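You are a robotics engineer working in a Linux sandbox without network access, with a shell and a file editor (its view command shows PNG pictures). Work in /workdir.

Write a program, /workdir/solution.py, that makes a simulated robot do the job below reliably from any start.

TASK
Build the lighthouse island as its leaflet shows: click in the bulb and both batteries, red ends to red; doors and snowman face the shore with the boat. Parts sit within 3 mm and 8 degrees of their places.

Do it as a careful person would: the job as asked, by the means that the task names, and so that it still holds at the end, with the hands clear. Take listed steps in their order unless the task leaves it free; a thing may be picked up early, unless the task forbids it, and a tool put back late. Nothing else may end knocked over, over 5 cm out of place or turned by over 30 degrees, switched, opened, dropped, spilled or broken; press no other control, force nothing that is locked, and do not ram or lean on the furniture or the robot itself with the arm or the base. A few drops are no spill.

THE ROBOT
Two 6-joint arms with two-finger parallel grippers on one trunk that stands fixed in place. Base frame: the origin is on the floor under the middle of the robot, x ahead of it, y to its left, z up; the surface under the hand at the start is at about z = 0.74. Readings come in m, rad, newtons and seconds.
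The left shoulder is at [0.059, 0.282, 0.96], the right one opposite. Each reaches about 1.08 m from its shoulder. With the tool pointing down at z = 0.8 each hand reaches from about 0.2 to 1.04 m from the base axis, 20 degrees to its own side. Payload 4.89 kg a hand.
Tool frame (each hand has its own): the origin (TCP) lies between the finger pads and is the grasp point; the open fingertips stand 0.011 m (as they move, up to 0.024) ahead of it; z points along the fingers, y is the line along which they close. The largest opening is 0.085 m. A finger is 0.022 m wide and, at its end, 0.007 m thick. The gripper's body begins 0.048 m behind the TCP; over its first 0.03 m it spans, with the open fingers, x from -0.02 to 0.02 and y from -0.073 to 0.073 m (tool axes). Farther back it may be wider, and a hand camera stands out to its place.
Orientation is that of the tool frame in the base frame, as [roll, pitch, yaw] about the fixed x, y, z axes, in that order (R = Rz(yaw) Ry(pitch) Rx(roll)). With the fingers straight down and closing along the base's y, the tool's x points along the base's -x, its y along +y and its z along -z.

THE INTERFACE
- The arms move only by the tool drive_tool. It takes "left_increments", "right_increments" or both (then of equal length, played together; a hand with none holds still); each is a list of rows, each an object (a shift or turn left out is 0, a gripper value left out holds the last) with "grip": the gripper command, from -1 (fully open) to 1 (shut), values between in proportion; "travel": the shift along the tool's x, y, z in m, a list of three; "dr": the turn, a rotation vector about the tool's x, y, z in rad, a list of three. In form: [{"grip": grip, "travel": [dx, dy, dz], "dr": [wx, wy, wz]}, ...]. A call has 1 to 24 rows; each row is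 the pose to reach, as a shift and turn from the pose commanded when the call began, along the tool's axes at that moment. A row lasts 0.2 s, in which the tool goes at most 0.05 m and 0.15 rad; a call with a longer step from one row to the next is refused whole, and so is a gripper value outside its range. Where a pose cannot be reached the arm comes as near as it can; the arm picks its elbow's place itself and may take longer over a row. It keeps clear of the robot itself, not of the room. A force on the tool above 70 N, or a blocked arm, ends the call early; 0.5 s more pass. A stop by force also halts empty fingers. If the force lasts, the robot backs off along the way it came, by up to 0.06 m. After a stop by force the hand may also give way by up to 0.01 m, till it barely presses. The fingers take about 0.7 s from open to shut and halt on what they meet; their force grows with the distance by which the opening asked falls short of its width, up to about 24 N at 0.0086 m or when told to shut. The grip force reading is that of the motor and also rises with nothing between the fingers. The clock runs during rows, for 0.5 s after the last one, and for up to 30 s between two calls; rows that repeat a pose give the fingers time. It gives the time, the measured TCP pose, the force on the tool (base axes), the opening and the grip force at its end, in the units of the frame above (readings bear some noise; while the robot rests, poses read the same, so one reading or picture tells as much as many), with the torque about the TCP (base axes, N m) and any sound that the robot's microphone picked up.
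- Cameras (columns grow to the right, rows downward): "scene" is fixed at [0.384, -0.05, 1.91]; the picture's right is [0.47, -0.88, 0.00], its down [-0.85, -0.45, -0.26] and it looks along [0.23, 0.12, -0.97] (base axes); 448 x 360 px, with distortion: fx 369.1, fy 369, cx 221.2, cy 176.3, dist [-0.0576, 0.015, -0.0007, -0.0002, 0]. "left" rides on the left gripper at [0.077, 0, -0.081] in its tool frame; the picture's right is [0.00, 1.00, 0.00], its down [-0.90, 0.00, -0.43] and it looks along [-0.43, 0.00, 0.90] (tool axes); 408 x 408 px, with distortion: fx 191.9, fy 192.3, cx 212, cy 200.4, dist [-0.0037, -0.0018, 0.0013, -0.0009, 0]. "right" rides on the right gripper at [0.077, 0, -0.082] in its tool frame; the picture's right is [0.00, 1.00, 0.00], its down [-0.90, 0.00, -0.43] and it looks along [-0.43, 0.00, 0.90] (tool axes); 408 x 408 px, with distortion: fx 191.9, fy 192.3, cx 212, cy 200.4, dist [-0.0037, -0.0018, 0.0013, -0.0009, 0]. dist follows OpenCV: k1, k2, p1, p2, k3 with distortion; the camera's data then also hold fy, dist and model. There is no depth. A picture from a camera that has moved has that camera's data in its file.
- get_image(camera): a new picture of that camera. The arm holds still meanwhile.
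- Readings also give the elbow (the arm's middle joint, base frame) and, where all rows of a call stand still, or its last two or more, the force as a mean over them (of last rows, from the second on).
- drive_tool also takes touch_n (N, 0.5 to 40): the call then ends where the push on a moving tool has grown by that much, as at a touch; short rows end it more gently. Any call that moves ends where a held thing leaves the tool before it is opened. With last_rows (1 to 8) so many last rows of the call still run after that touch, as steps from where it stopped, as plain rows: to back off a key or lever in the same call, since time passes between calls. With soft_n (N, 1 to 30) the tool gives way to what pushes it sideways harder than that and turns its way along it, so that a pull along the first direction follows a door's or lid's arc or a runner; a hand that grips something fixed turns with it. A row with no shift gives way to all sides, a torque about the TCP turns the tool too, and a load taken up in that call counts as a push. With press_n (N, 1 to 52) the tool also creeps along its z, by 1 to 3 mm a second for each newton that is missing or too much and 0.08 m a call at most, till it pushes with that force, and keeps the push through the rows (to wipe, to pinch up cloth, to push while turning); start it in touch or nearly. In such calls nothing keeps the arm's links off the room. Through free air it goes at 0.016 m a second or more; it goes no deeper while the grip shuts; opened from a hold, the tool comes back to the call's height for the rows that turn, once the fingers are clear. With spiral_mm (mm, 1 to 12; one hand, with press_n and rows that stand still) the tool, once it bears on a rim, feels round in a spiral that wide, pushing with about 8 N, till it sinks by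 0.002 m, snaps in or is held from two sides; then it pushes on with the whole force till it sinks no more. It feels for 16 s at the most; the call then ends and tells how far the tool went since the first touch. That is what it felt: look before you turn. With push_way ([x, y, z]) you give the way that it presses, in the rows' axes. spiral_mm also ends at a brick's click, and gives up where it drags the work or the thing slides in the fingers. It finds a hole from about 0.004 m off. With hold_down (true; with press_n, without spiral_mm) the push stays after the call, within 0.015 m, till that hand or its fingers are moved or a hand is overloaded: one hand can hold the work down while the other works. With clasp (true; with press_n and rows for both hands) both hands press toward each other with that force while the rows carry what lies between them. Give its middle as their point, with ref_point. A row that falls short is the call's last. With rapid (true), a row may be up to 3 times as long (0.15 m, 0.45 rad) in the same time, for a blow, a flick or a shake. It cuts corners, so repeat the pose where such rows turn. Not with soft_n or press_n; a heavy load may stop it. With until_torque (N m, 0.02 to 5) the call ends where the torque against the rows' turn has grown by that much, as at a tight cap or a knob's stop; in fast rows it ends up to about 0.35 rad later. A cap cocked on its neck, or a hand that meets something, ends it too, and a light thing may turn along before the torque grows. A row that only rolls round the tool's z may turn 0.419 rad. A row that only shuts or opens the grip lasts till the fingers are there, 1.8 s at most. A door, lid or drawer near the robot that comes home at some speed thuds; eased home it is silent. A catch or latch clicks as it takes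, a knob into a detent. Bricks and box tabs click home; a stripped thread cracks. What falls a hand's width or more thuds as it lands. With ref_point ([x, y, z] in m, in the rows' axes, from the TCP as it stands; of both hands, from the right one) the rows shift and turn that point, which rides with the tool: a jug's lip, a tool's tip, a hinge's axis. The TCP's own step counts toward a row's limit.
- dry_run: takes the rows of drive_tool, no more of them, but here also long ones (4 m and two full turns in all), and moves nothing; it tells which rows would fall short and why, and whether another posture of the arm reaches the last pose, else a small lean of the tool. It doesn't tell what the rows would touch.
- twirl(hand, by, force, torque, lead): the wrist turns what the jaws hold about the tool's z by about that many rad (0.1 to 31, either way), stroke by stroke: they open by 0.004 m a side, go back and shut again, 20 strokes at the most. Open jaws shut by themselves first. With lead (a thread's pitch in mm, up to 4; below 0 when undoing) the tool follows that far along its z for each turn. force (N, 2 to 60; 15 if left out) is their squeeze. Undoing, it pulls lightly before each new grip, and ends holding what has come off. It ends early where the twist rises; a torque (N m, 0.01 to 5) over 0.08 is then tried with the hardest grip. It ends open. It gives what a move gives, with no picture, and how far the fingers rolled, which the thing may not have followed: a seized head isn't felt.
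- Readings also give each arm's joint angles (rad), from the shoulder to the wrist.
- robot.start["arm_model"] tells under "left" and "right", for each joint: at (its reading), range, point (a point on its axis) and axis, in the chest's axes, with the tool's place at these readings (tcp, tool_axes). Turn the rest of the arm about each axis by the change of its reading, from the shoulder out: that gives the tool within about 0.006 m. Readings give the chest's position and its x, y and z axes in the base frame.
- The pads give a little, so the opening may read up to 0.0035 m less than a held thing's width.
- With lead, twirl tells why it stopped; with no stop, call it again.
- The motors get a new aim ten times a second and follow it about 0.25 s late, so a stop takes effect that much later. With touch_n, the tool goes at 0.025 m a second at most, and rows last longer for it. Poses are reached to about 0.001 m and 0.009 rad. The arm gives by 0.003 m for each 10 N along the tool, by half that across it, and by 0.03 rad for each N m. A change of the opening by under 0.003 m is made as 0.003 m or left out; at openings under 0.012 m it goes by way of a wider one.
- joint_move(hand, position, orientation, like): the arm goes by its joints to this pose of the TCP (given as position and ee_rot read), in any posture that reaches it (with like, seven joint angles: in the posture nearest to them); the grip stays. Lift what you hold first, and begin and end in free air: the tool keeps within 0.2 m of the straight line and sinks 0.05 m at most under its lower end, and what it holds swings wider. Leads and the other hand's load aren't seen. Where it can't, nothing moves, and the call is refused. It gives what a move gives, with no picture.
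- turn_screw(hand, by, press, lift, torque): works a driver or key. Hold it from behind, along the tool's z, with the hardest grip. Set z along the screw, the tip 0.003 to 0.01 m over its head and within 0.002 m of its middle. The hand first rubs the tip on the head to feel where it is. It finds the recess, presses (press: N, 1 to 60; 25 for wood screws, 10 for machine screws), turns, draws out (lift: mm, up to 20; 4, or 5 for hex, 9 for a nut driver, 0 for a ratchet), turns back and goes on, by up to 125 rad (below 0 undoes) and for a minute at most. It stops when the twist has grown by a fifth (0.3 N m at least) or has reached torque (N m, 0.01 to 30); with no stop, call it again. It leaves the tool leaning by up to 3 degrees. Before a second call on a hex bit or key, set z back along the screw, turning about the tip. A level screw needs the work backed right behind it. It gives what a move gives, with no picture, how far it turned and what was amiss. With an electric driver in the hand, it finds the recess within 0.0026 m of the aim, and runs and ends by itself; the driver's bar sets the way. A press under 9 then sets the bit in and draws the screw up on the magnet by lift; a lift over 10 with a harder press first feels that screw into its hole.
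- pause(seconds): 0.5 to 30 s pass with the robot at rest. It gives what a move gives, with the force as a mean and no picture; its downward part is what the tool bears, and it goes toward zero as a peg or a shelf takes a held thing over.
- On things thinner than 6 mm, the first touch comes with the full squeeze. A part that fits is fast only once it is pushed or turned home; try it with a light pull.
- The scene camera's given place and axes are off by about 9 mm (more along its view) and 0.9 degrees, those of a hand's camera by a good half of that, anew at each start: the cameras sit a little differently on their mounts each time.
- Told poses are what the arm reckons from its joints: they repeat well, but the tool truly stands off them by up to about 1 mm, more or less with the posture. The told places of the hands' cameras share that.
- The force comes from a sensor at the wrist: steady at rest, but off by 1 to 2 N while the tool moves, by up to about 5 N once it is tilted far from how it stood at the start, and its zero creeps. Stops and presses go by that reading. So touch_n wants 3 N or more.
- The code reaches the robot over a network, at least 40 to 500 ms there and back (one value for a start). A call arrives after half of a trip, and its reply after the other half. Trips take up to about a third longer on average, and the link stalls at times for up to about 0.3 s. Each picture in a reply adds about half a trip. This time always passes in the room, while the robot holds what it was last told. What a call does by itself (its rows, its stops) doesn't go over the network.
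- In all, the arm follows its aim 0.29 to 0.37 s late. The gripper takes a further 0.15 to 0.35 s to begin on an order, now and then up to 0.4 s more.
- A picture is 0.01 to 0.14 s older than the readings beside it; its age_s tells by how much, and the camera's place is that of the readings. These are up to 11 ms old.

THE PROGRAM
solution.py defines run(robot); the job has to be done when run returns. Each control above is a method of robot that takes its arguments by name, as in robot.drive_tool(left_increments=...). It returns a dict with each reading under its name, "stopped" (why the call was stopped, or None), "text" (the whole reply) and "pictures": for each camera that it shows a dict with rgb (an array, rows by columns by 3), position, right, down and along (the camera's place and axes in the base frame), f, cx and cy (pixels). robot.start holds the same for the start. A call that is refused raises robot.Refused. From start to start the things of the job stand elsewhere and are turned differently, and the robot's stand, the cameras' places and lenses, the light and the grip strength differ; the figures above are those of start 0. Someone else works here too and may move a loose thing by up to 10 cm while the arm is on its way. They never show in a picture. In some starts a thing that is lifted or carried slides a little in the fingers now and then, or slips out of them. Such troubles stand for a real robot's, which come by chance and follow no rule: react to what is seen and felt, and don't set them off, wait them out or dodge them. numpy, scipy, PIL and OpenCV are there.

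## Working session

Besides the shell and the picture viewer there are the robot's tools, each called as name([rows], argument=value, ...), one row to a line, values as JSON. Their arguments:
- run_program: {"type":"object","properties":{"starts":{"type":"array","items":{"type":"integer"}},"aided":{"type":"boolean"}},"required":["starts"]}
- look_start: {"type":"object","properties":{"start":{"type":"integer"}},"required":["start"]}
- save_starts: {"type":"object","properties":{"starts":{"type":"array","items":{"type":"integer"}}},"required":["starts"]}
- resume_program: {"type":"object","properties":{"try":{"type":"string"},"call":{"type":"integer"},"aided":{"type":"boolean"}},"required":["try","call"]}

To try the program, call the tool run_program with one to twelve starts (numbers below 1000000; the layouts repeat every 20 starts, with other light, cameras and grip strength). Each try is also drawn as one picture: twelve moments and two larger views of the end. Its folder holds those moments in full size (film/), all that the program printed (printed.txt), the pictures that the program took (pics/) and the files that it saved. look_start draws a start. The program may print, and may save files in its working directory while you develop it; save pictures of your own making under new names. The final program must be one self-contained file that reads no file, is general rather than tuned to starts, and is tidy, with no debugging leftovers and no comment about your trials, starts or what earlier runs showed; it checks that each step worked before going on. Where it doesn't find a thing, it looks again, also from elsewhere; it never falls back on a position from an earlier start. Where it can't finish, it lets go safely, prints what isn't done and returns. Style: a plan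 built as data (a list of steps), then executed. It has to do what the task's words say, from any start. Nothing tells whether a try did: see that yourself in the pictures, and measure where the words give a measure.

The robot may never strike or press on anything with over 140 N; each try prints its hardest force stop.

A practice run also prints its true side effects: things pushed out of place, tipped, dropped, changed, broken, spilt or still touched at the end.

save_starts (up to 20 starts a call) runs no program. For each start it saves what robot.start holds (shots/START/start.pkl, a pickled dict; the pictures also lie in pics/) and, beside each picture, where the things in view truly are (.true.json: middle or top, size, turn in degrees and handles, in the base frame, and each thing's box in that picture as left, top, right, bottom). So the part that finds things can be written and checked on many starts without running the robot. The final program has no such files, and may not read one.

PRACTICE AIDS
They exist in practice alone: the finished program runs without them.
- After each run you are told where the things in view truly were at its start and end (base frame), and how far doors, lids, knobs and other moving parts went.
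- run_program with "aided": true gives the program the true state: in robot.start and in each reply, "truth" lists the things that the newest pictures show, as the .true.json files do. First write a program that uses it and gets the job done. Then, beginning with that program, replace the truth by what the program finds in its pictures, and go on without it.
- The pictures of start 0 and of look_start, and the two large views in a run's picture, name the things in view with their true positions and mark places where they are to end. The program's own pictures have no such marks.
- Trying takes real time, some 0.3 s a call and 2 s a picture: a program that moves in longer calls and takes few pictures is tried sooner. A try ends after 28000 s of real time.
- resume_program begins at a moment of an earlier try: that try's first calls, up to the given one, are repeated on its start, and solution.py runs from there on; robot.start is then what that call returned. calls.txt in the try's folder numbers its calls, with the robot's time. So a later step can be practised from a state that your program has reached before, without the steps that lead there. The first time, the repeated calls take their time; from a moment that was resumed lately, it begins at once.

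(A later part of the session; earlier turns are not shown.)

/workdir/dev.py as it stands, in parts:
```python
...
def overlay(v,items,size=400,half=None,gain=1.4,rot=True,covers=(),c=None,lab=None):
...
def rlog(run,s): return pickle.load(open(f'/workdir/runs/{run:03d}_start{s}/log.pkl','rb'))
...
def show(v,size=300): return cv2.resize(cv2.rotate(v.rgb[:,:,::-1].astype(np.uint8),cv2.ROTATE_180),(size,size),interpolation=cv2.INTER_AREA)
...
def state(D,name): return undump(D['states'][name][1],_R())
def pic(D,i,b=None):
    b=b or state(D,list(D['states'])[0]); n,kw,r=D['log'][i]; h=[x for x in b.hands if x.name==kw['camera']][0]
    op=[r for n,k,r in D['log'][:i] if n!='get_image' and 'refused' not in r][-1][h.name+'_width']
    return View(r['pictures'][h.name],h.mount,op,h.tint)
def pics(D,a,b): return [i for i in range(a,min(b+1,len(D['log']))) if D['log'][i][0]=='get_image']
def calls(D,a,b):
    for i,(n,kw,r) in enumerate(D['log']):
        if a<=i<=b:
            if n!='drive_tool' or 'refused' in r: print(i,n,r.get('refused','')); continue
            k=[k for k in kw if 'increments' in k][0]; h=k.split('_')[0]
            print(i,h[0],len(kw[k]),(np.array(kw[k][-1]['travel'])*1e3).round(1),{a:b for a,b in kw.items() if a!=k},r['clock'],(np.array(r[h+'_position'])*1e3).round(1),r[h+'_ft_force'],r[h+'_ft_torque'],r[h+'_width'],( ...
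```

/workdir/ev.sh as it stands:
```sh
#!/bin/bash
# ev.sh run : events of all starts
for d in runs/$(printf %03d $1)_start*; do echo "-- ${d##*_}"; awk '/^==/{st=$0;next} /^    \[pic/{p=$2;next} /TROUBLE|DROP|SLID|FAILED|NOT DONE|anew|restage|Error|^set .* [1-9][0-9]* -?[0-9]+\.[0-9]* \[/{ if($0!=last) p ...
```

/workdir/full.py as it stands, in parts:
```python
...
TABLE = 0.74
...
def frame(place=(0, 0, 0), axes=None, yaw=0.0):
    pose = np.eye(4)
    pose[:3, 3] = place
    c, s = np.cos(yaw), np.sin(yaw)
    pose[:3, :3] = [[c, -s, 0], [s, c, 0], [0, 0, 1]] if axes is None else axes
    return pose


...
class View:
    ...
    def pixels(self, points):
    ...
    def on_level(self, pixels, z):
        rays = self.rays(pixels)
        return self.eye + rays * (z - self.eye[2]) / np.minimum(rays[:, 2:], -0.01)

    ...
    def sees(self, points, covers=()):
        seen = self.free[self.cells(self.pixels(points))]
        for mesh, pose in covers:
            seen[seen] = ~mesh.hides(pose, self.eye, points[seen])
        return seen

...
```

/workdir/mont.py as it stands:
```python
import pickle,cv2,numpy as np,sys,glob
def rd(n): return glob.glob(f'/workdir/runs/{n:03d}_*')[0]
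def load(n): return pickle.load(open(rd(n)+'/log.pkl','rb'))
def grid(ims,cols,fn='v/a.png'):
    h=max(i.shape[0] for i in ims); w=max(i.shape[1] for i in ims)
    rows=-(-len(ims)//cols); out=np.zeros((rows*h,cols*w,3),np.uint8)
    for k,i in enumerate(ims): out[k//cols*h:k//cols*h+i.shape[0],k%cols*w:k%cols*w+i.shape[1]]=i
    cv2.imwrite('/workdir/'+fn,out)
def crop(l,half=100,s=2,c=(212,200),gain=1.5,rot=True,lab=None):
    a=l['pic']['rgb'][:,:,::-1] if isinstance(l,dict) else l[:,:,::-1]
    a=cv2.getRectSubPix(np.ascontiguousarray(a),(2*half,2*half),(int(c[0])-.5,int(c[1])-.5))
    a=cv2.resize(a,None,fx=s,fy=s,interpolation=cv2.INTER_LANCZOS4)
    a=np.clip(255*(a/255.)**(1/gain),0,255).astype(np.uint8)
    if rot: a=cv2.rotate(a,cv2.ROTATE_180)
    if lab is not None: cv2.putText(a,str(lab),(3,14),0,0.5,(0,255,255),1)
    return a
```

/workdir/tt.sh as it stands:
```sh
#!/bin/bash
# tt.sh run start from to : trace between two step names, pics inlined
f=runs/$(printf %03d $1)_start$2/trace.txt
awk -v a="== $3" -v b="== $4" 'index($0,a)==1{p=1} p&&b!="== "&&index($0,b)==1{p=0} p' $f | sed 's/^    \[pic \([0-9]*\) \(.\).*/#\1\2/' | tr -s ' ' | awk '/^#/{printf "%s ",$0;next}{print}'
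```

run_program(starts=[20,21,22,23,24,25,26,31,34,36])

```text
start 20: the program ran to its end; ended at 1280 s after 485 calls; force stops 0; side effects: lh ring2 on the floor; picture: runs/018_start20/film.png
truly, at the start (base frame, m): island base middle [0.647, 0.071, 0.761], turned 45.0 degrees; widest tower ring middle [0.582, 0.404, 0.756], turned 0.0 degrees; wide tower ring middle [0.955, 0.421, 0.756], turned -16.0 degrees; medium tower ring middle [0.667, 0.463, 0.756], turned -157.0 degrees; narrow tower ring middle [0.507, 0.321, 0.756], turned -52.0 degrees; narrowest tower ring middle [0.85, 0.214, 0.756], turned 121.0 degrees; lighthouse gallery middle [0.763, 0.364, 0.75], turned 132.0 degrees; lantern pane middle [0.928, 0.318, 0.758], turned -45.0 degrees; lantern dome middle [0.843, 0.402, 0.757], turned 102.0 degrees; keeper cottage middle [0.64, -0.185, 0.759], turned 161.0 degrees; cottage roof middle [0.745, -0.168, 0.762], turned -97.0 degrees; palm trunk middle [0.919, -0.242, 0.776], turned 135.0 degrees; palm crown middle [0.659, -0.3, 0.754], turned -154.0 degrees; palm trunk middle [0.784, -0.371, 0.776], turned 171.0 degrees; palm crown middle [0.717, -0.404, 0.754], turned 94.0 degrees; little rowboat middle [0.867, -0.117, 0.753], turned 84.0 degrees
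truly, at the end (base frame, m): island base middle [0.647, 0.071, 0.761], turned 45.0 degrees; widest tower ring middle [0.574, 0.024, 0.78], turned 45.0 degrees; wide tower ring middle [0.574, 0.024, 0.806], turned -46.0 degrees; narrow tower ring middle [0.507, 0.321, 0.756], turned -52.0 degrees; narrowest tower ring middle [0.85, 0.214, 0.756], turned 121.0 degrees; lighthouse gallery middle [0.763, 0.364, 0.75], turned 132.0 degrees; lantern pane middle [0.928, 0.318, 0.758], turned -45.0 degrees; lantern dome middle [0.843, 0.402, 0.757], turned 102.0 degrees; keeper cottage middle [0.644, 0.106, 0.783], turned 45.0 degrees; cottage roof middle [0.644, 0.107, 0.817], turned -135.0 degrees; palm trunk middle [0.919, -0.242, 0.776], turned 135.0 degrees; palm crown middle [0.659, -0.3, 0.754], turned -154.0 degrees; palm trunk middle [0.784, -0.371, 0.776], turned 171.0 degrees; palm crown middle [0.717, -0.404, 0.754], turned 94.0 degrees; little rowboat middle [0.867, -0.117, 0.753], turned 84.0 degrees; sand snowman middle [0.853, -0.225, 0.766], turned 142.0 degrees
Not done: medium ring, narrow ring, narrowest ring, gallery, bulb, pane, dome, back palm trunk, front palm trunk, back palm crown, front palm crown, snowman, boat

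start 21: the program ran to its end; ended at 678 s after 381 calls; force stops 0; side effects: none; picture: runs/018_start21/film.png
truly, at the start (base frame, m): island base middle [0.522, 0.067, 0.761], turned 0.0 degrees; widest tower ring middle [0.558, 0.236, 0.756], turned 66.0 degrees; wide tower ring middle [0.738, 0.128, 0.756], turned -121.0 degrees; medium tower ring middle [0.876, 0.251, 0.756], turned 36.0 degrees; narrow tower ring middle [0.698, 0.235, 0.756], turned 157.0 degrees; narrowest tower ring middle [0.788, 0.337, 0.756], turned -3.0 degrees; lighthouse gallery middle [0.532, 0.325, 0.75], turned 7.0 degrees; lantern pane middle [0.614, 0.334, 0.758], turned 180.0 degrees; lantern dome middle [0.777, 0.267, 0.757], turned -85.0 degrees; keeper cottage middle [0.524, -0.387, 0.759], turned 170.0 degrees; cottage roof middle [0.854, -0.376, 0.762], turned 97.0 degrees; palm trunk middle [0.626, -0.165, 0.776], turned 110.0 degrees; palm crown middle [0.457, -0.22, 0.754], turned 125.0 degrees; palm trunk middle [0.492, -0.12, 0.776], turned 96.0 degrees; palm crown middle [0.583, -0.233, 0.754], turned 92.0 degrees; little rowboat middle [0.766, -0.266, 0.753], turned -6.0 degrees
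truly, at the end (base frame, m): island base middle [0.522, 0.067, 0.761], turned 0.0 degrees; widest tower ring middle [0.437, 0.084, 0.78], turned 0.0 degrees; wide tower ring middle [0.436, 0.085, 0.806], turned -135.0 degrees; medium tower ring middle [0.436, 0.084, 0.832], turned 6.0 degrees; narrow tower ring middle [0.437, 0.084, 0.858], turned 127.0 degrees; narrowest tower ring middle [0.437, 0.083, 0.884], turned -33.0 degrees; lighthouse gallery middle [0.436, 0.084, 0.904], turned -23.0 degrees; lantern pane middle [0.436, 0.084, 0.924], turned 150.0 degrees; lantern dome middle [0.436, 0.084, 0.952], turned -116.0 degrees; keeper cottage middle [0.543, 0.094, 0.783], turned 0.0 degrees; cottage roof middle [0.544, 0.094, 0.817], turned -180.0 degrees; palm trunk middle [0.622, 0.029, 0.8], turned 125.0 degrees; palm crown middle [0.621, 0.029, 0.842], turned 155.0 degrees; palm trunk middle [0.627, 0.103, 0.8], turned 111.0 degrees; palm crown middle [0.627, 0.104, 0.842], turned 103.0 degrees; little rowboat middle [0.522, 0.021, 0.777], turned 0.0 degrees
The lighthouse island is built.

start 22: the program ran to its end; ended at 1441 s after 882 calls; force stops 0; side effects: lh ring2 is still touched; picture: runs/018_start22/film.png
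truly, at the start (base frame, m): island base middle [0.617, -0.066, 0.761], turned -86.0 degrees; widest tower ring middle [0.426, -0.063, 0.756], turned -133.0 degrees; wide tower ring middle [0.674, 0.137, 0.756], turned -65.0 degrees; medium tower ring middle [0.467, 0.05, 0.756], turned 132.0 degrees; narrow tower ring middle [0.532, 0.131, 0.756], turned -48.0 degrees; narrowest tower ring middle [0.754, 0.345, 0.756], turned 21.0 degrees; lighthouse gallery middle [0.555, 0.239, 0.75], turned -15.0 degrees; lantern pane middle [0.432, 0.34, 0.758], turned 137.0 degrees; lantern dome middle [0.832, 0.245, 0.757], turned -131.0 degrees; keeper cottage middle [0.641, -0.275, 0.759], turned -26.0 degrees; cottage roof middle [0.634, -0.471, 0.762], turned 164.0 degrees; palm trunk middle [0.659, -0.374, 0.776], turned -156.0 degrees; palm crown middle [0.782, -0.48, 0.754], turned 139.0 degrees; palm trunk middle [0.84, -0.331, 0.776], turned 163.0 degrees; palm crown middle [0.378, -0.318, 0.754], turned 57.0 degrees; little rowboat middle [0.784, 0.137, 0.753], turned 23.0 degrees
truly, at the end (base frame, m): island base middle [0.618, -0.066, 0.761], turned -86.0 degrees; widest tower ring middle [0.631, 0.02, 0.78], turned -87.0 degrees; wide tower ring middle [0.631, 0.02, 0.806], turned -62.0 degrees; medium tower ring middle [0.434, 0.01, 0.757], turned -106.0 degrees; narrow tower ring middle [0.532, 0.131, 0.756], turned -48.0 degrees; narrowest tower ring middle [0.754, 0.345, 0.756], turned 21.0 degrees; lighthouse gallery middle [0.555, 0.239, 0.75], turned -15.0 degrees; lantern pane middle [0.432, 0.34, 0.758], turned 137.0 degrees; lantern dome middle [0.832, 0.245, 0.757], turned -131.0 degrees; keeper cottage middle [0.647, -0.086, 0.783], turned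 -86.0 degrees; cottage roof middle [0.648, -0.086, 0.817], turned -86.0 degrees; palm trunk middle [0.659, -0.374, 0.776], turned -156.0 degrees; palm crown middle [0.782, -0.48, 0.754], turned 139.0 degrees; palm trunk middle [0.84, -0.331, 0.776], turned 163.0 degrees; palm crown middle [0.378, -0.318, 0.754], turned 57.0 degrees; little rowboat middle [0.784, 0.137, 0.753], turned 23.0 degrees
Not done: medium ring, narrow ring, narrowest ring, gallery, bulb, pane, dome, back palm trunk, front palm trunk, back palm crown, front palm crown, snowman, boat

start 23: the program ran to its end; ended at 672 s after 366 calls; force stops 0; side effects: none; picture: runs/018_start23/film.png
truly, at the start (base frame, m): island base middle [0.675, 0.01, 0.761], turned -90.0 degrees; widest tower ring middle [0.781, 0.391, 0.756], turned 85.0 degrees; wide tower ring middle [0.678, 0.319, 0.756], turned 15.0 degrees; medium tower ring middle [0.392, 0.296, 0.756], turned -147.0 degrees; narrow tower ring middle [0.409, 0.114, 0.756], turned -148.0 degrees; narrowest tower ring middle [0.924, 0.321, 0.756], turned -163.0 degrees; lighthouse gallery middle [0.811, 0.256, 0.75], turned 153.0 degrees; lantern pane middle [0.538, 0.101, 0.758], turned -170.0 degrees; lantern dome middle [0.67, 0.236, 0.757], turned 166.0 degrees; keeper cottage middle [0.853, -0.387, 0.759], turned 53.0 degrees; cottage roof middle [0.715, -0.393, 0.762], turned -113.0 degrees; palm trunk middle [0.538, -0.129, 0.776], turned -103.0 degrees; palm crown middle [0.905, -0.272, 0.754], turned -115.0 degrees; palm trunk middle [0.496, -0.035, 0.776], turned 133.0 degrees; palm crown middle [0.736, -0.28, 0.754], turned -57.0 degrees; little rowboat middle [0.812, -0.116, 0.753], turned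 89.0 degrees
truly, at the end (base frame, m): island base middle [0.675, 0.01, 0.761], turned -90.0 degrees; widest tower ring middle [0.693, 0.095, 0.78], turned -90.0 degrees; wide tower ring middle [0.694, 0.095, 0.806], turned 0.0 degrees; medium tower ring middle [0.694, 0.095, 0.832], turned -162.0 degrees; narrow tower ring middle [0.694, 0.096, 0.858], turned -148.0 degrees; narrowest tower ring middle [0.693, 0.095, 0.884], turned 152.0 degrees; lighthouse gallery middle [0.693, 0.096, 0.904], turned 138.0 degrees; lantern pane middle [0.693, 0.095, 0.924], turned -170.0 degrees; lantern dome middle [0.693, 0.095, 0.952], turned 150.0 degrees; keeper cottage middle [0.703, -0.012, 0.783], turned -90.0 degrees; cottage roof middle [0.702, -0.012, 0.817], turned -90.0 degrees; palm trunk middle [0.637, -0.09, 0.801], turned -103.0 degrees; palm crown middle [0.711, -0.097, 0.842], turned -90.0 degrees; palm trunk middle [0.711, -0.096, 0.8], turned 133.0 degrees; palm crown middle [0.638, -0.091, 0.843], turned -38.0 degrees; little rowboat middle [0.629, 0.009, 0.777], turned -90.0 degrees
The lighthouse island is built.

start 24: the program ran to its end; ended at 553 s after 312 calls; force stops 0; side effects: none; picture: runs/018_start24/film.png
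truly, at the start (base frame, m): island base middle [0.624, -0.064, 0.761], turned 16.0 degrees; widest tower ring middle [0.849, 0.262, 0.756], turned 71.0 degrees; wide tower ring middle [0.846, 0.158, 0.756], turned -57.0 degrees; medium tower ring middle [0.967, 0.282, 0.756], turned -15.0 degrees; narrow tower ring middle [0.591, 0.085, 0.756], turned -3.0 degrees; narrowest tower ring middle [0.691, 0.134, 0.756], turned 0.0 degrees; lighthouse gallery middle [0.636, 0.225, 0.75], turned 85.0 degrees; lantern pane middle [0.751, 0.246, 0.758], turned 31.0 degrees; lantern dome middle [0.833, 0.353, 0.757], turned -63.0 degrees; keeper cottage middle [0.534, -0.423, 0.759], turned 53.0 degrees; cottage roof middle [0.873, -0.191, 0.762], turned -105.0 degrees; palm trunk middle [0.664, -0.224, 0.776], turned 25.0 degrees; palm crown middle [0.679, -0.462, 0.754], turned -162.0 degrees; palm trunk middle [0.793, -0.423, 0.776], turned -180.0 degrees; palm crown middle [0.951, -0.381, 0.754], turned 95.0 degrees; little rowboat middle [0.734, -0.343, 0.753], turned -58.0 degrees
truly, at the end (base frame, m): island base middle [0.624, -0.064, 0.761], turned 16.0 degrees; widest tower ring middle [0.538, -0.071, 0.78], turned 17.0 degrees; wide tower ring middle [0.538, -0.071, 0.806], turned -86.0 degrees; medium tower ring middle [0.537, -0.071, 0.832], turned -59.0 degrees; narrow tower ring middle [0.538, -0.071, 0.858], turned 14.0 degrees; narrowest tower ring middle [0.538, -0.07, 0.884], turned -28.0 degrees; lighthouse gallery middle [0.538, -0.07, 0.904], turned 59.0 degrees; lantern pane middle [0.751, 0.246, 0.758], turned 31.0 degrees; lantern dome middle [0.833, 0.353, 0.757], turned -63.0 degrees; keeper cottage middle [0.638, -0.03, 0.783], turned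 16.0 degrees; cottage roof middle [0.638, -0.03, 0.817], turned -164.0 degrees; palm trunk middle [0.664, -0.224, 0.776], turned 25.0 degrees; palm crown middle [0.679, -0.462, 0.754], turned -162.0 degrees; palm trunk middle [0.793, -0.423, 0.776], turned -180.0 degrees; palm crown middle [0.951, -0.381, 0.754], turned 95.0 degrees; little rowboat middle [0.734, -0.343, 0.753], turned -58.0 degrees
Not done: roof, gallery, bulb, pane, dome, back palm trunk, front palm trunk, back palm crown, front palm crown, snowman, boat

start 25: the program ran to its end; ended at 644 s after 363 calls; force stops 0; side effects: none; picture: runs/018_start25/film.png
truly, at the start (base frame, m): island base middle [0.574, -0.126, 0.761], turned -19.0 degrees; widest tower ring middle [0.694, 0.193, 0.756], turned -62.0 degrees; wide tower ring middle [0.796, 0.163, 0.756], turned 126.0 degrees; medium tower ring middle [0.715, 0.285, 0.756], turned 151.0 degrees; narrow tower ring middle [0.533, 0.07, 0.756], turned -122.0 degrees; narrowest tower ring middle [0.572, 0.245, 0.756], turned 16.0 degrees; lighthouse gallery middle [0.655, 0.087, 0.75], turned 56.0 degrees; lantern pane middle [0.986, 0.269, 0.758], turned -66.0 degrees; lantern dome middle [0.802, 0.001, 0.757], turned -5.0 degrees; keeper cottage middle [0.632, -0.302, 0.759], turned -177.0 degrees; cottage roof middle [0.65, -0.547, 0.762], turned -178.0 degrees; palm trunk middle [0.712, -0.321, 0.776], turned -164.0 degrees; palm crown middle [0.552, -0.413, 0.754], turned -76.0 degrees; palm trunk middle [0.868, -0.472, 0.776], turned 80.0 degrees; palm crown middle [0.794, -0.471, 0.754], turned 60.0 degrees; little rowboat middle [0.761, -0.378, 0.753], turned -145.0 degrees
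truly, at the end (base frame, m): island base middle [0.574, -0.126, 0.761], turned -19.0 degrees; widest tower ring middle [0.5, -0.082, 0.78], turned -19.0 degrees; wide tower ring middle [0.499, -0.082, 0.806], turned 93.0 degrees; medium tower ring middle [0.5, -0.082, 0.832], turned 118.0 degrees; narrow tower ring middle [0.5, -0.082, 0.858], turned -125.0 degrees; narrowest tower ring middle [0.5, -0.082, 0.884], turned -17.0 degrees; lighthouse gallery middle [0.5, -0.082, 0.904], turned 37.0 degrees; lantern pane middle [0.499, -0.082, 0.924], turned -115.0 degrees; lantern dome middle [0.5, -0.082, 0.952], turned -9.0 degrees; keeper cottage middle [0.605, -0.107, 0.783], turned -18.0 degrees; cottage roof middle [0.605, -0.107, 0.817], turned 162.0 degrees; palm trunk middle [0.657, -0.194, 0.801], turned -153.0 degrees; palm crown middle [0.686, -0.127, 0.842], turned -70.0 degrees; palm trunk middle [0.686, -0.126, 0.8], turned 106.0 degrees; palm crown middle [0.657, -0.193, 0.843], turned 84.0 degrees; little rowboat middle [0.56, -0.17, 0.777], turned -18.0 degrees
The lighthouse island is built.

start 26: the program ran to its end; ended at 860 s after 449 calls; force stops 0; side effects: none; picture: runs/018_start26/film.png
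truly, at the start (base frame, m): island base middle [0.67, -0.112, 0.761], turned -5.0 degrees; widest tower ring middle [0.659, 0.045, 0.756], turned -24.0 degrees; wide tower ring middle [0.823, 0.085, 0.756], turned -75.0 degrees; medium tower ring middle [1.004, 0.212, 0.756], turned 91.0 degrees; narrow tower ring middle [0.55, 0.071, 0.756], turned -113.0 degrees; narrowest tower ring middle [0.69, 0.209, 0.756], turned -149.0 degrees; lighthouse gallery middle [0.892, 0.272, 0.75], turned -121.0 degrees; lantern pane middle [0.492, 0.146, 0.758], turned 65.0 degrees; lantern dome middle [0.791, 0.236, 0.757], turned -70.0 degrees; keeper cottage middle [0.584, -0.29, 0.759], turned -103.0 degrees; cottage roof middle [0.809, -0.369, 0.762], turned 169.0 degrees; palm trunk middle [0.725, -0.36, 0.776], turned -87.0 degrees; palm crown middle [0.861, -0.509, 0.754], turned -151.0 degrees; palm trunk middle [0.826, -0.236, 0.776], turned -123.0 degrees; palm crown middle [0.997, -0.431, 0.754], turned -134.0 degrees; little rowboat middle [0.947, -0.34, 0.753], turned 147.0 degrees
truly, at the end (base frame, m): island base middle [0.67, -0.112, 0.761], turned -5.0 degrees; widest tower ring middle [0.588, -0.086, 0.78], turned -7.0 degrees; wide tower ring middle [0.588, -0.086, 0.806], turned -95.0 degrees; medium tower ring middle [0.589, -0.086, 0.832], turned 71.0 degrees; narrow tower ring middle [0.588, -0.086, 0.858], turned -134.0 degrees; lighthouse gallery middle [0.588, -0.087, 0.904], turned -141.0 degrees; lantern pane middle [0.587, -0.087, 0.924], turned 45.0 degrees; lantern dome middle [0.587, -0.087, 0.952], turned -102.0 degrees; keeper cottage middle [0.695, -0.086, 0.783], turned -5.0 degrees; cottage roof middle [0.696, -0.087, 0.817],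 turned 175.0 degrees; palm trunk middle [0.767, -0.159, 0.801], turned -78.0 degrees; palm crown middle [0.779, -0.087, 0.842], turned -108.0 degrees; palm trunk middle [0.78, -0.086, 0.8], turned -113.0 degrees; palm crown middle [0.766, -0.16, 0.843], turned -108.0 degrees; little rowboat middle [0.571, -0.258, 0.752], turned 48.0 degrees; sand snowman middle [0.587, -0.15, 0.79], turned -5.0 degrees
Not done: boat

start 31: the program ran to its end; ended at 680 s after 364 calls; force stops 0; side effects: none; picture: runs/018_start31/film.png
truly, at the start (base frame, m): island base middle [0.601, -0.045, 0.761], turned 9.0 degrees; widest tower ring middle [0.74, 0.191, 0.756], turned 3.0 degrees; wide tower ring middle [0.505, 0.229, 0.756], turned 163.0 degrees; medium tower ring middle [0.783, 0.301, 0.756], turned -88.0 degrees; narrow tower ring middle [0.652, 0.195, 0.756], turned -40.0 degrees; narrowest tower ring middle [0.959, 0.246, 0.756], turned 125.0 degrees; lighthouse gallery middle [0.61, 0.343, 0.75], turned -128.0 degrees; lantern pane middle [0.939, 0.386, 0.758], turned -160.0 degrees; lantern dome middle [0.858, 0.119, 0.757], turned 2.0 degrees; keeper cottage middle [0.702, -0.437, 0.759], turned -77.0 degrees; cottage roof middle [0.756, -0.32, 0.762], turned -6.0 degrees; palm trunk middle [0.679, -0.23, 0.776], turned -95.0 degrees; palm crown middle [0.554, -0.276, 0.754], turned -62.0 degrees; palm trunk middle [0.825, -0.48, 0.776], turned -4.0 degrees; palm crown middle [0.93, -0.345, 0.754], turned -3.0 degrees; little rowboat middle [0.828, -0.168, 0.753], turned 135.0 degrees
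truly, at the end (base frame, m): island base middle [0.601, -0.045, 0.761], turned 9.0 degrees; widest tower ring middle [0.514, -0.041, 0.78], turned 8.0 degrees; wide tower ring middle [0.515, -0.041, 0.806], turned 128.0 degrees; medium tower ring middle [0.515, -0.04, 0.832], turned -124.0 degrees; narrow tower ring middle [0.515, -0.04, 0.858], turned -61.0 degrees; narrowest tower ring middle [0.514, -0.041, 0.884], turned 74.0 degrees; lighthouse gallery middle [0.514, -0.041, 0.904], turned -179.0 degrees; lantern pane middle [0.515, -0.041, 0.924], turned 103.0 degrees; lantern dome middle [0.515, -0.041, 0.952], turned -19.0 degrees; keeper cottage middle [0.619, -0.014, 0.783], turned 9.0 degrees; cottage roof middle [0.619, -0.015, 0.817], turned 9.0 degrees; palm trunk middle [0.699, 0.007, 0.8], turned -71.0 degrees; palm crown middle [0.706, -0.069, 0.843], turned -43.0 degrees; palm trunk middle [0.705, -0.067, 0.801], turned 35.0 degrees; palm crown middle [0.701, 0.007, 0.842], turned 9.0 degrees; little rowboat middle [0.609, -0.09, 0.777], turned 8.0 degrees
The lighthouse island is built.

start 34: the program ran to its end; ended at 1694 s after 641 calls; force stops 0; side effects: none; picture: runs/018_start34/film.png
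truly, at the start (base frame, m): island base middle [0.655, -0.121, 0.761], turned -8.0 degrees; widest tower ring middle [0.714, 0.122, 0.756], turned -126.0 degrees; wide tower ring middle [0.608, 0.026, 0.756], turned -154.0 degrees; medium tower ring middle [0.683, 0.269, 0.756], turned -140.0 degrees; narrow tower ring middle [0.588, 0.185, 0.756], turned 22.0 degrees; narrowest tower ring middle [0.948, 0.169, 0.756], turned 70.0 degrees; lighthouse gallery middle [0.805, 0.163, 0.75], turned 3.0 degrees; lantern pane middle [0.873, 0.132, 0.758], turned 93.0 degrees; lantern dome middle [0.868, 0.303, 0.757], turned 108.0 degrees; keeper cottage middle [0.513, -0.322, 0.759], turned 125.0 degrees; cottage roof middle [0.792, -0.315, 0.762], turned -93.0 degrees; palm trunk middle [0.674, -0.346, 0.776], turned 21.0 degrees; palm crown middle [0.878, -0.285, 0.754], turned 10.0 degrees; palm trunk middle [0.922, -0.392, 0.776], turned -21.0 degrees; palm crown middle [0.918, -0.46, 0.754], turned -35.0 degrees; little rowboat middle [1.056, -0.378, 0.753], turned 42.0 degrees
truly, at the end (base frame, m): island base middle [0.655, -0.121, 0.761], turned -8.0 degrees; widest tower ring middle [0.574, -0.091, 0.78], turned -8.0 degrees; wide tower ring middle [0.574, -0.092, 0.806], turned -162.0 degrees; medium tower ring middle [0.574, -0.092, 0.832], turned -178.0 degrees; narrow tower ring middle [0.574, -0.093, 0.858], turned -1.0 degrees; lighthouse gallery middle [0.574, -0.094, 0.904], turned -19.0 degrees; lantern pane middle [0.56, 0.011, 0.757], turned -2.0 degrees; lantern dome middle [0.868, 0.303, 0.757], turned 108.0 degrees; keeper cottage middle [0.681, -0.097, 0.783], turned -8.0 degrees; cottage roof middle [0.681, -0.097, 0.817], turned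 -8.0 degrees; palm trunk middle [0.674, -0.346, 0.776], turned 21.0 degrees; palm crown middle [0.878, -0.285, 0.754], turned 10.0 degrees; palm trunk middle [0.922, -0.392, 0.776], turned -21.0 degrees; palm crown middle [0.918, -0.46, 0.754], turned -35.0 degrees; little rowboat middle [1.056, -0.378, 0.753], turned 42.0 degrees; sand snowman middle [0.613, -0.28, 0.766], turned 32.0 degrees
Not done: pane, dome, back palm trunk, front palm trunk, back palm crown, front palm crown, snowman, boat

start 36: the program ran to its end; ended at 647 s after 366 calls; force stops 0; side effects: none; picture: runs/018_start36/film.png
truly, at the start (base frame, m): island base middle [0.608, -0.03, 0.761], turned -16.0 degrees; widest tower ring middle [0.592, 0.192, 0.756], turned -165.0 degrees; wide tower ring middle [0.763, 0.211, 0.756], turned 66.0 degrees; medium tower ring middle [0.811, 0.302, 0.756], turned -150.0 degrees; narrow tower ring middle [0.5, 0.189, 0.756], turned -120.0 degrees; narrowest tower ring middle [0.621, 0.388, 0.756], turned 34.0 degrees; lighthouse gallery middle [0.997, 0.27, 0.75], turned -148.0 degrees; lantern pane middle [0.536, 0.119, 0.758], turned -3.0 degrees; lantern dome middle [0.69, 0.205, 0.757], turned 82.0 degrees; keeper cottage middle [0.61, -0.215, 0.759], turned 121.0 degrees; cottage roof middle [0.829, -0.337, 0.762], turned -71.0 degrees; palm trunk middle [0.646, -0.317, 0.776], turned -176.0 degrees; palm crown middle [0.719, -0.316, 0.754], turned -93.0 degrees; palm trunk middle [0.465, -0.335, 0.776], turned -159.0 degrees; palm crown middle [0.578, -0.347, 0.754], turned 163.0 degrees; little rowboat middle [0.729, -0.22, 0.753], turned -100.0 degrees
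truly, at the end (base frame, m): island base middle [0.608, -0.03, 0.761], turned -16.0 degrees; widest tower ring middle [0.531, 0.011, 0.78], turned -15.0 degrees; wide tower ring middle [0.531, 0.01, 0.806], turned 51.0 degrees; medium tower ring middle [0.531, 0.01, 0.832], turned -180.0 degrees; narrow tower ring middle [0.531, 0.011, 0.858], turned -136.0 degrees; narrowest tower ring middle [0.531, 0.01, 0.884], turned 4.0 degrees; lighthouse gallery middle [0.531, 0.011, 0.904], turned -179.0 degrees; lantern pane middle [0.531, 0.01, 0.924], turned 27.0 degrees; lantern dome middle [0.531, 0.01, 0.952], turned 67.0 degrees; keeper cottage middle [0.637, -0.009, 0.783], turned -16.0 degrees; cottage roof middle [0.637, -0.01, 0.817], turned -16.0 degrees; palm trunk middle [0.719, -0.024, 0.8], turned -146.0 degrees; palm crown middle [0.694, -0.095, 0.842], turned -67.0 degrees; palm trunk middle [0.693, -0.094, 0.8], turned -129.0 degrees; palm crown middle [0.718, -0.024, 0.842], turned -170.0 degrees; little rowboat middle [0.596, -0.074, 0.777], turned -16.0 degrees
The lighthouse island is built.
```

```bash
cd /workdir && ./ev.sh 18 16
```

```text
-- start20
 roof 114 #120: TROUBLE the roof slipped out of the fingers
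 widest ring 140 #146: TROUBLE the widest ring is not where it was
 medium ring 178 #183: TROUBLE the medium ring slipped out of the fingers
 medium ring 178 #211: TROUBLE the medium ring cannot be got at
-- start21
 widest ring 130 #138: TROUBLE the widest ring is not where it was
-- start22
 front battery 70 #84: set front battery 1 0.65 [-0.04 0.67] [-0.1 0.2 0.5] True False -0.15 [-1.3 0. ]
 roof 111 #118: SLID 0.34 [-0.29 -3.89 -0. ]
 medium ring 156 #161: TROUBLE the medium ring slipped out of the fingers
 medium ring 168 #262: set medium ring 1 6.99 [-0.12 -0.44] [-0.2 0.3 1.8] True False -0.13 [-1.3 0. ]
 medium ring 168 #265: set medium ring 2 7.2 [-0.07 -0.22] [ 0.3 -0.1 1.3] True False -0.13 [1.3 0. ]
 medium ring 168 #268: set medium ring 3 7.12 [0.07 0.03] [-0.4 -0.4 2.1] True False -0.13 [0. 1.2]
 medium ring 168 #271: set medium ring 4 6.94 [-0.28 -0.06] [ 0.2 -0.1 2.4] True False -0.13 [ 0. -1.2]
 medium ring 168 #279: set medium ring 1 6.84 [-0.38 -0.44] [ 0.6 -0.7 1.5] True False -0.13 [2.6 0. ]
 medium ring 168 #282: set medium ring 2 6.93 [-0.57 0.03] [ 0.7 -0.8 2.2] True False -0.13 [1.5 1.6]
 medium ring 168 #285: set medium ring 3 7.25 [ 0.18 -0.38] [0.8 0. 1. ] True False -0.13 [-1.5 -1.6]
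 medium ring 168 #288: set medium ring 4 6.9 [0.19 0.18] [ 0.4 -0.2 1. ] True False -0.13 [ 1.5 -1.6]
 medium ring 168 #296: set medium ring 1 7.11 [-0.56 -0.01] [ 0.6 -0.8 1.7] True False -0.13 [3.9 0. ]
 medium ring 168 #299: set medium ring 2 7.18 [-0.36 0.18] [-0.1 -0.3 2.2] True False -0.13 [-3.9 0. ]
 medium ring 168 #301: TROUBLE the medium ring does not go in
 medium ring 168 #321: set medium ring 1 7.69 [0.57 0.09] [0.2 1.2 1.9] True False 0.36 [-1.3 0. ]
 medium ring 168 #324: set medium ring 2 7.95 [0.23 0.71] [-0.3 0.5 1.7] True False 0.36 [1.3 0. ]
-- start23
 front battery 71 #73: TROUBLE the battery is not where it was
-- start24
 widest ring 124 #140: SLID 0.48 [ 0.16 -6.75 0. ]
 bulb 211 #225: set bulb 1 5.2 [-0.05 -0.66] [ 2.1 -0.3 2.6] True False -84.72 [-1.3 0. ]
 bulb 211 #228: set bulb 2 5.4 [-0.02 -0.38] [ 1.4 -0.4 3.4] True False -84.72 [1.3 0. ]
 bulb 211 #231: set bulb 3 4.99 [-0.24 -0.25] [1.9 0. 2.8] True False -84.72 [0. 1.2]
 bulb 211 #234: set bulb 4 4.73 [ 0.23 -0.4 ] [ 1.8 -0.4 3.1] True False -84.72 [ 0. -1.2]
 bulb 211 #236: SLID 0.06 [-0.5 -1.88 0. ]
 bulb 211 #242: TROUBLE the bulb does not click in
 bulb 211 #256: TROUBLE the bulb slipped out of the fingers
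 bulb 263 #263: TROUBLE the bulb cannot be got at
-- start25
-- start26
 boat 336 #336: restage boat right 9.66 [ 0.52 -0.34]
 boat 336 #352: TROUBLE the boat slipped out of the fingers
-- start31
 widest ring 120 #123: TROUBLE the widest ring is not where it was
 boat 335 #348: set boat 1 0.26 [ 0.79 -0.57] [-0.5 0. 0.1] True False 0.01 [0. 1.2]
-- start34
 back battery 48 #54: TROUBLE the battery slipped out of the fingers
 medium ring 176 #184: SLID 0.36 [ 0.28 -6.28 0. ]
 medium ring 176 #187: SLID 0.38 [ 0.42 -5.95 0. ]
 narrow ring 191 #200: SLID 0.4 [-0.34 -3.5 0. ]
 narrow ring 191 #203: SLID 0.45 [ 0.09 -3.06 0. ]
 bulb 238 #251: set bulb 1 5.41 [ 0.33 -0.39] [1.2 0. 2.4] True False -84.91 [-1.3 0. ]
 bulb 238 #254: set bulb 2 5.31 [0.25 0.08] [1.4 0.5 3. ] True False -84.91 [1.3 0. ]
 bulb 238 #257: set bulb 3 5.01 [ 0.86 -0.47] [1.3 0. 3.2] True False -84.91 [0. 1.2]
 bulb 238 #260: set bulb 4 5.32 [ 0.01 -0.17] [0.6 0.3 3. ] True False -84.91 [ 0. -1.2]
 pane 279 #293: set pane 1 4.96 [-0.14 -0.25] [ 0.3 -0.6 2. ] True False 0.09 [-1.3 0. ]
 pane 279 #296: set pane 2 5.53 [-0.28 0.56] [-0.3 0.6 2.2] True False 0.09 [1.3 0. ]
 pane 279 #299: set pane 3 5.37 [ 0.28 -0.13] [ 0.5 -0.5 1.5] True False 0.09 [0. 1.2]
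 pane 279 #302: set pane 4 5.46 [-0.6 0.39] [ 0.6 -0.4 1.8] True False 0.09 [ 0. -1.2]
 pane 279 #310: set pane 1 5.9 [-0.51 -0.03] [0.1 0.2 2.1] True False 0.09 [2.6 0. ]
 pane 279 #313: set pane 2 6.1 [ 0.11 -0.18] [-0.1 0.6 2.4] True False 0.09 [1.5 1.6]
 pane 279 #316: set pane 3 5.34 [-0.12 -0.17] [ 0.9 -0.4 2.4] True False 0.09 [-1.5 -1.6]
-- start36
```

```bash
cd /workdir && ./tt.sh 18 20 "medium ring" "" | cut -c1-300 | head; python - <<'E'
from dev import *
D=rlog(18,20); calls(D,178,190); print(D['log'][184][2]['text'][:600] if 'text' in D['log'][184][2] else '')
b=state(D,'medium ring')
ims=[show(pic(D,i,b),300) for i in pics(D,178,197)]
cv2.imwrite('v/a.png',grid(ims,4)) if grid(ims,4) is not None else 0
E
```

```text
== medium ring 178
route left 3.71 165. -0. 270. 14.
#180l refind medium ring 0.83 [1.25 0.01] 0.
gripped medium ring 47.6 [ 0.86 0.02 -0.44] [0.2 0.1 0. ]
#183l held [-0.14 0.32 0. ] 0.9
PRINT medium ring: the medium ring slipped out of the fingers
TROUBLE the medium ring slipped out of the fingers
#186l #188l #190l #192l #194l #196l #198l #200l #202l #205r #207r #209r #211r PRINT medium ring: the medium ring cannot be got at
TROUBLE the medium ring cannot be got at
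== roof 211
178 get_image 
179 l 12 [-276.9 -299.2  180.7] {} 318.6 [666.4 462.5 813.9] [-0.1, 0.1, -0.5] [0.0, -0.03, 0.01] 0.0609  
180 get_image 
181 l 3 [ 1.  -0.3 44.2] {'touch_n': 7} 321.5 [667.7 462.5 768.9] [0.2, 0.0, -0.4] [0.03, 0.03, 0.0] 0.0609  
182 l 1 [0. 0. 0.] {} 323.7 [667.7 462.5 768.9] [0.2, 0.1, 0.0] [0.02, 0.04, 0.0] 0.0476  
183 get_image 
184 l 15 [  -9.4  413.8 -101.9] {} 326.0 [630.9 336.5 857.4] [0.2, 0.1, 0.0] [0.0, 0.05, -0.02] 0.0 stopped in row 7 (left hand): the held thing left the tool;  : thud
stopped in row 7 (left 
185 l 20 [  6.7  -6.9 -72.7] {} 330.9 [639.6 338.7 930.5] [0.1, 0.0, -0.6] [0.05, 0.01, 0.0] 0.0851  : thud, thud, thud
186 get_image 
187 l 5 [-80.   33.9   0.1] {} 334.2 [708.1 392.5 929.8] [0.0, 0.3, -0.2] [-0.04, -0.01, 0.01] 0.0851  
188 get_image 
189 l 9 [231.8  62.   -0.1] {} 338.3 [468.3 392.7 930.4] [1.1, 0.1, 0.2] [0.01, 0.15, -0.01] 0.0851  
190 get_image 
clock: 326.0
left_position: [0.6309, 0.3365, 0.8574]
left_ee_rot: [-3.134, -0.002, -0.507]
left_ft_force: [0.2, 0.1, 0.0]
left_ft_torque: [0.0, 0.05, -0.02]
left_width: 0.0
left_finger_force: 16.2
left_joint angles: [-0.087, 0.391, 0.0, 1.885, 2.279, 1.576, 2.546]
left_elbow: [0.2221, 0.4269, 1.3531]
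right_position: [0.3598, -0.5205, 1.0303]
right_ee_rot: [3.14, -0.002, 3.138]
right_ft_force: [0.1, -0.4, 0.8]
right_ft_torque: [0.07, 0.03, -0.01]
right_width: 0.0843
right_finger_force: 0.2
right_joint angles: [-0.761, -0.49, 0.0, 2.222, 1.73, 1.571, -0.757]
right_elbow: [-0.0799, -0.277, 1.335]
```

View /workdir/v/a.png

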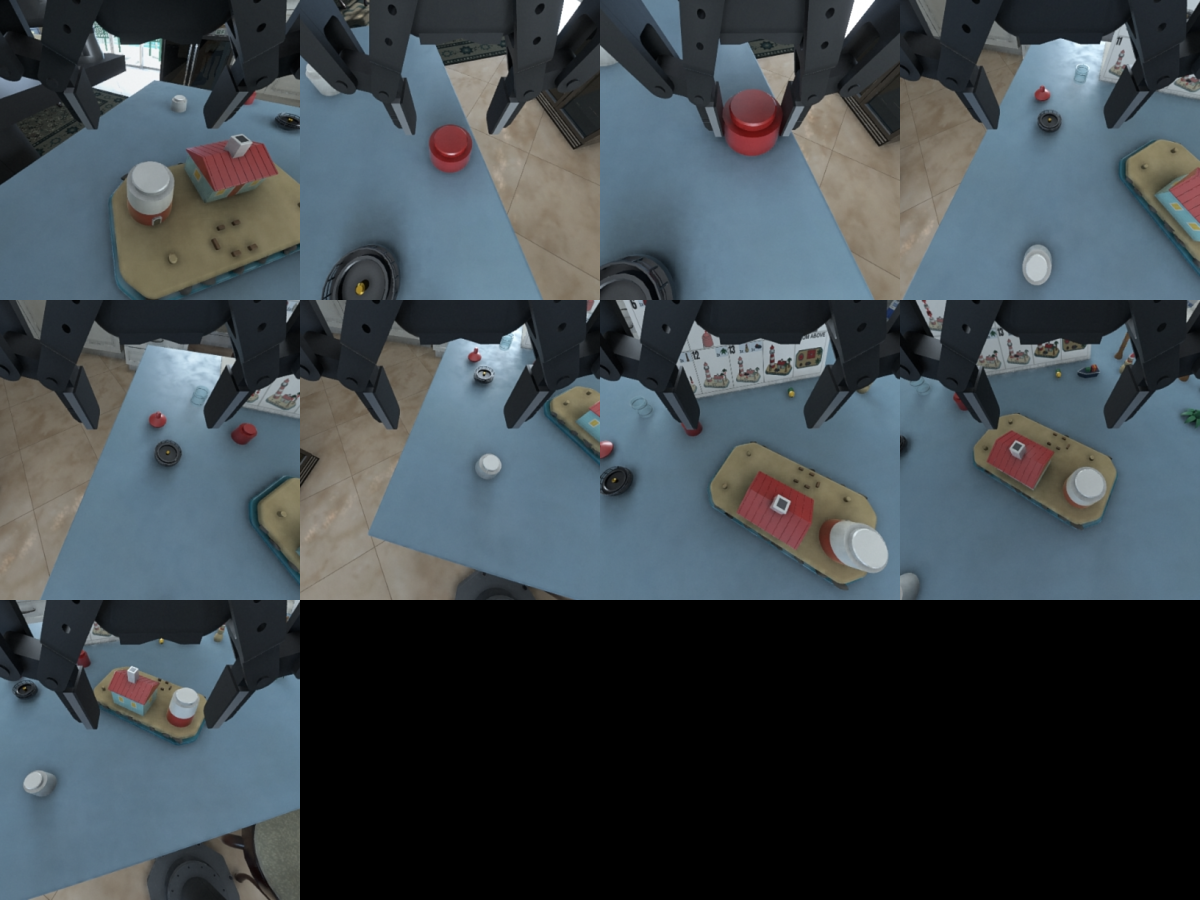

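```bash
cd /workdir && ./tt.sh 18 22 "medium ring" "" | cut -c1-200 | head -24; ./tt.sh 18 26 boat "" | cut -c1-200 | head -20; python - <<'E'
from dev import *
D=rlog(18,22); b=state(D,'medium ring'); P_=pics(D,160,262)
print(P_)
E
```

```text
== medium ring 156
route right 3.66 90. -0. 75. 14.
#158r refind medium ring 0.8 [-0.97 -0.05] 0.
gripped medium ring 47.3 [ 0.15 0.12 -0.6 ] [-0.1 0.7 1.2]
#161r held [-0.08 0.44 0. ] 0.81
PRINT medium ring: the medium ring slipped out of the fingers
TROUBLE the medium ring slipped out of the fingers
== roof 162
#164r #166r check roof [-0.36 1.55 0.08] 0.89
== wide ring 166
#168r check wide ring [ 0.31 -0.03 0. ] 0.89
== medium ring 168
#170r #172r #174r #176r #178r #180r #182r #184r #187l #189l #191l #193l #195l #197l #199l #201l #203l #205l #207l #209l #211l #213l #215l #218r #220r #222r #224r #226r #228r #230r #232r #234r #236r #2
#251l refind medium ring 0.3 [ 2.58 -2.74] 0.
gripped medium ring 49.3 [0.6 0.23 0.07] [ 0.2 -0.2 0.8]
#254l held [ 0.76 -0.03 0. ] 0.21
#256l load 0.55
under [-0.62 0.65 0. ] 0.82
#259l load 0.54
set medium ring 0 7.18 [-0.22 -0.49] [ 0.4 -0.4 2.7] True False -0.13 [0. 0.]
#262l load 0.49
set medium ring 1 6.99 [-0.12 -0.44] [-0.2 0.3 1.8] True False -0.13 [-1.3 0. ]
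#265l load 0.46
set medium ring 2 7.2 [-0.07 -0.22] [ 0.3 -0.1 1.3] True False -0.13 [1.3 0. ]
== boat 336
restage boat right 9.66 [ 0.52 -0.34]
#338r refind boat 0.62 [-0.07 -0.05] -0.24
gripped boat 58.9 [-0.33 -0.28 -0.3 ] [ 0.2 -1. -0.1]
#341r held [ 0.22 -0.04 -0.2 ] 0.62
#343r load 0.88
put down boat [ 0.52 -0.34] -0.82
route right 3.99 150. -0. 0. 14.
#349r refind boat 0.64 [-0.25 0.08] 0.19
gripped boat 25.6 [ 0.34 0.21 -0.29] [ 0.1 -0.5 0.1]
#352r held [-0.28 0.06 -0.46] 0.68
PRINT boat: the boat slipped out of the fingers
TROUBLE the boat slipped out of the fingers
#355r #357r #359r #361r #363r #365r #367r #369r #371r #374l #376l #378l #380l #382l #384l #386l #388l #390l #392l #394l #396l #398l #400l #403r #405r #407r #409r #411r #413r #415r #417r #419r #421r #4
PRINT Not done: boat
[161, 164, 166, 168, 170, 172, 174, 176, 178, 180, 182, 184, 187, 189, 191, 193, 195, 197, 199, 201, 203, 205, 207, 209, 211, 213, 215, 218, 220, 222, 224, 226, 228, 230, 232, 234, 236, 238, 240, 242, 244, 246, 249, 251, 254, 256, 259, 262]
```

```bash
cd /workdir && python - <<'E'
from dev import *
D=rlog(18,22); b=state(D,'medium ring'); ims=[]
for i in (164,251,254):
    v=pic(D,i,b); 
    T=frame((0.434,0.01,TABLE))
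    print([r[ 'text'][-200:] for n,k,r in D['log'][162:163]])
    ims.append(show(v,300))
    if i==251: 
        th=v.on_level([[212,250]],TABLE)
D2=rlog(18,26); b2=state(D2,'boat')
for i in pics(D2,353,421):
    v=pic(D2,i,b2); p=np.array([[0.571,-0.258,0.752]])
    if v.sees(p)[0] and np.linalg.norm(v.eye-p)<0.3: ims.append(overlay(v,[],300,30,c=np.round(v.pixels(p)[0]).astype(int),lab=i))
grid(ims[:8],4); calls(D,162,162); calls(D2,353,353)
E
```

```text
['ition: [-0.0001, 0.0001, 0.9599]\nchest axes: [[1.0, 0.0, 0.0], [0.0, 1.0, 0.0], [0.0, 0.0, 1.0]]\nstopped in row 8 (right hand): the held thing left the tool; the commanded pose is now the measured one']
['ition: [-0.0001, 0.0001, 0.9599]\nchest axes: [[1.0, 0.0, 0.0], [0.0, 1.0, 0.0], [0.0, 0.0, 1.0]]\nstopped in row 8 (right hand): the held thing left the tool; the commanded pose is now the measured one']
['ition: [-0.0001, 0.0001, 0.9599]\nchest axes: [[1.0, 0.0, 0.0], [0.0, 1.0, 0.0], [0.0, 0.0, 1.0]]\nstopped in row 8 (right hand): the held thing left the tool; the commanded pose is now the measured one']
162 r 9 [ -15.3 -172.5 -102.1] {} 263.7 [626.   63.7 865.4] [-0.7, 0.7, 0.5] [-0.1, -0.09, 0.0] 0.03 stopped in row 8 (right hand): the held thing left the tool; 
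353 r 24 [  55.4 -241.2  -48.2] {} 676.0 [ 571.8 -289.2  861.7] [-0.3, -0.6, 0.0] [0.06, -0.04, 0.01] 0.0 stopped in row 9 (right hand): the held thing left the tool; 
```

View /workdir/v/a.png

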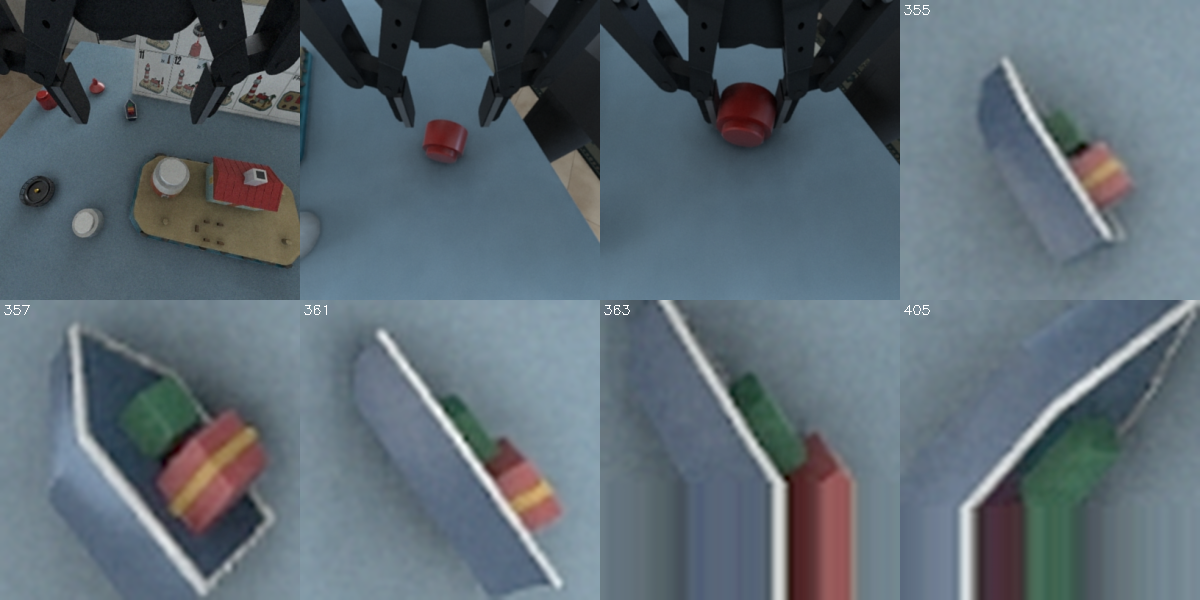

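```bash
cd /workdir && ./tt.sh 18 24 bulb "" | cut -c1-160 | head -42; python - <<'E'
from dev import *
ims=[]
D=rlog(18,24); b=state(D,'bulb'); print(pics(D,211,263))
for i in (216,218,220,222,234,236,239,242,255): 
    if D['log'][i][0]=='get_image': 
        v=pic(D,i,b); ims.append(overlay(v,[],300,70,c=np.array([212,175]),lab=i))
D=rlog(18,34); b=state(D,'bulb'); print(pics(D,238,290))
for i in pics(D,243,251)[:4]:
    v=pic(D,i,b); ims.append(overlay(v,[],300,70,c=np.array([212,175]),lab=i))
grid(ims[:12],4)
E
```

```text
== bulb 211
route right 3.36 86.35 5. 240. 14.
#214r refind bulb 0.72 [ 1. -0.88] -1.54
gripped bulb 14.4 [ 0.83 -1.6 0.26] [0.3 0.3 0. ]
#217r held [ 0.1 -0.04 -0. ] 0.79
#219r load 0.81
under [-3.14 4.87 0. ] 0.74
#222r set bulb 0 5.61 [ 0.38 -0.54] [ 1.9 -0.2 3.5] True False -84.72 [0. 0.]
#225r set bulb 1 5.2 [-0.05 -0.66] [ 2.1 -0.3 2.6] True False -84.72 [-1.3 0. ]
#228r set bulb 2 5.4 [-0.02 -0.38] [ 1.4 -0.4 3.4] True False -84.72 [1.3 0. ]
#231r set bulb 3 4.99 [-0.24 -0.25] [1.9 0. 2.8] True False -84.72 [0. 1.2]
#234r set bulb 4 4.73 [ 0.23 -0.4 ] [ 1.8 -0.4 3.1] True False -84.72 [ 0. -1.2]
#236r load 0.39
 SLID 0.06 [-0.5 -1.88 0. ]
under [-2.98 4.41 0. ] 0.75
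#239r set bulb 0 2.65 [-0.3 -0.25] [ 1.7 -0.2 3.1] True False -84.72 [-2.6 0. ]
#242r touch [ 0.27 0.19 -2.05] [ 0.1 -0.4 -0.2] False
press [ 0.17 0.39 -7.35] [-1.7 -0.4 12.7] False
lag 0 [ 0.35 -0.81 4.35] [ 0.03 -0.06 0.05]
lag 1 [ 0.3 -0.6 4.35] [ 0.03 -0.06 0.05]
PRINT bulb: the bulb does not click in
TROUBLE the bulb does not click in
route right 7.11 -13.85 -0. 240. 14.
#251r refind bulb 0.4 [-11.03 5.13] 0.
gripped bulb 13.7 [ 0.24 -0.33 1.41] [-0.2 -0.2 3. ]
#254r held [ 0.15 -0.03 -0. ] 0.54
#256r load 0.48
under [ 2.07 -0.28 0. ] 0.67
PRINT bulb: the bulb slipped out of the fingers
TROUBLE the bulb slipped out of the fingers
== roof 257
#259r #261r check roof [ 0.46 -0.55 -0.68] 0.86
== gallery 261
#263r check gallery [ 1.58 1.76 -0. ] 0.65
== bulb 263
PRINT bulb: the bulb cannot be got at
TROUBLE the bulb cannot be got at
== roof 263
#265r #267r check roof [0.39 0.3 0. ] 0.87
== gallery 267
#269r check gallery [-0.15 0.11 -0. ] 0.67
== bulb 269
[211, 214, 217, 219, 222, 225, 228, 231, 234, 236, 239, 242, 251, 254, 256, 259, 261, 263]
[238, 240, 243, 245, 248, 251, 254, 257, 260, 262, 265, 268, 279, 282, 285, 287, 290]
```

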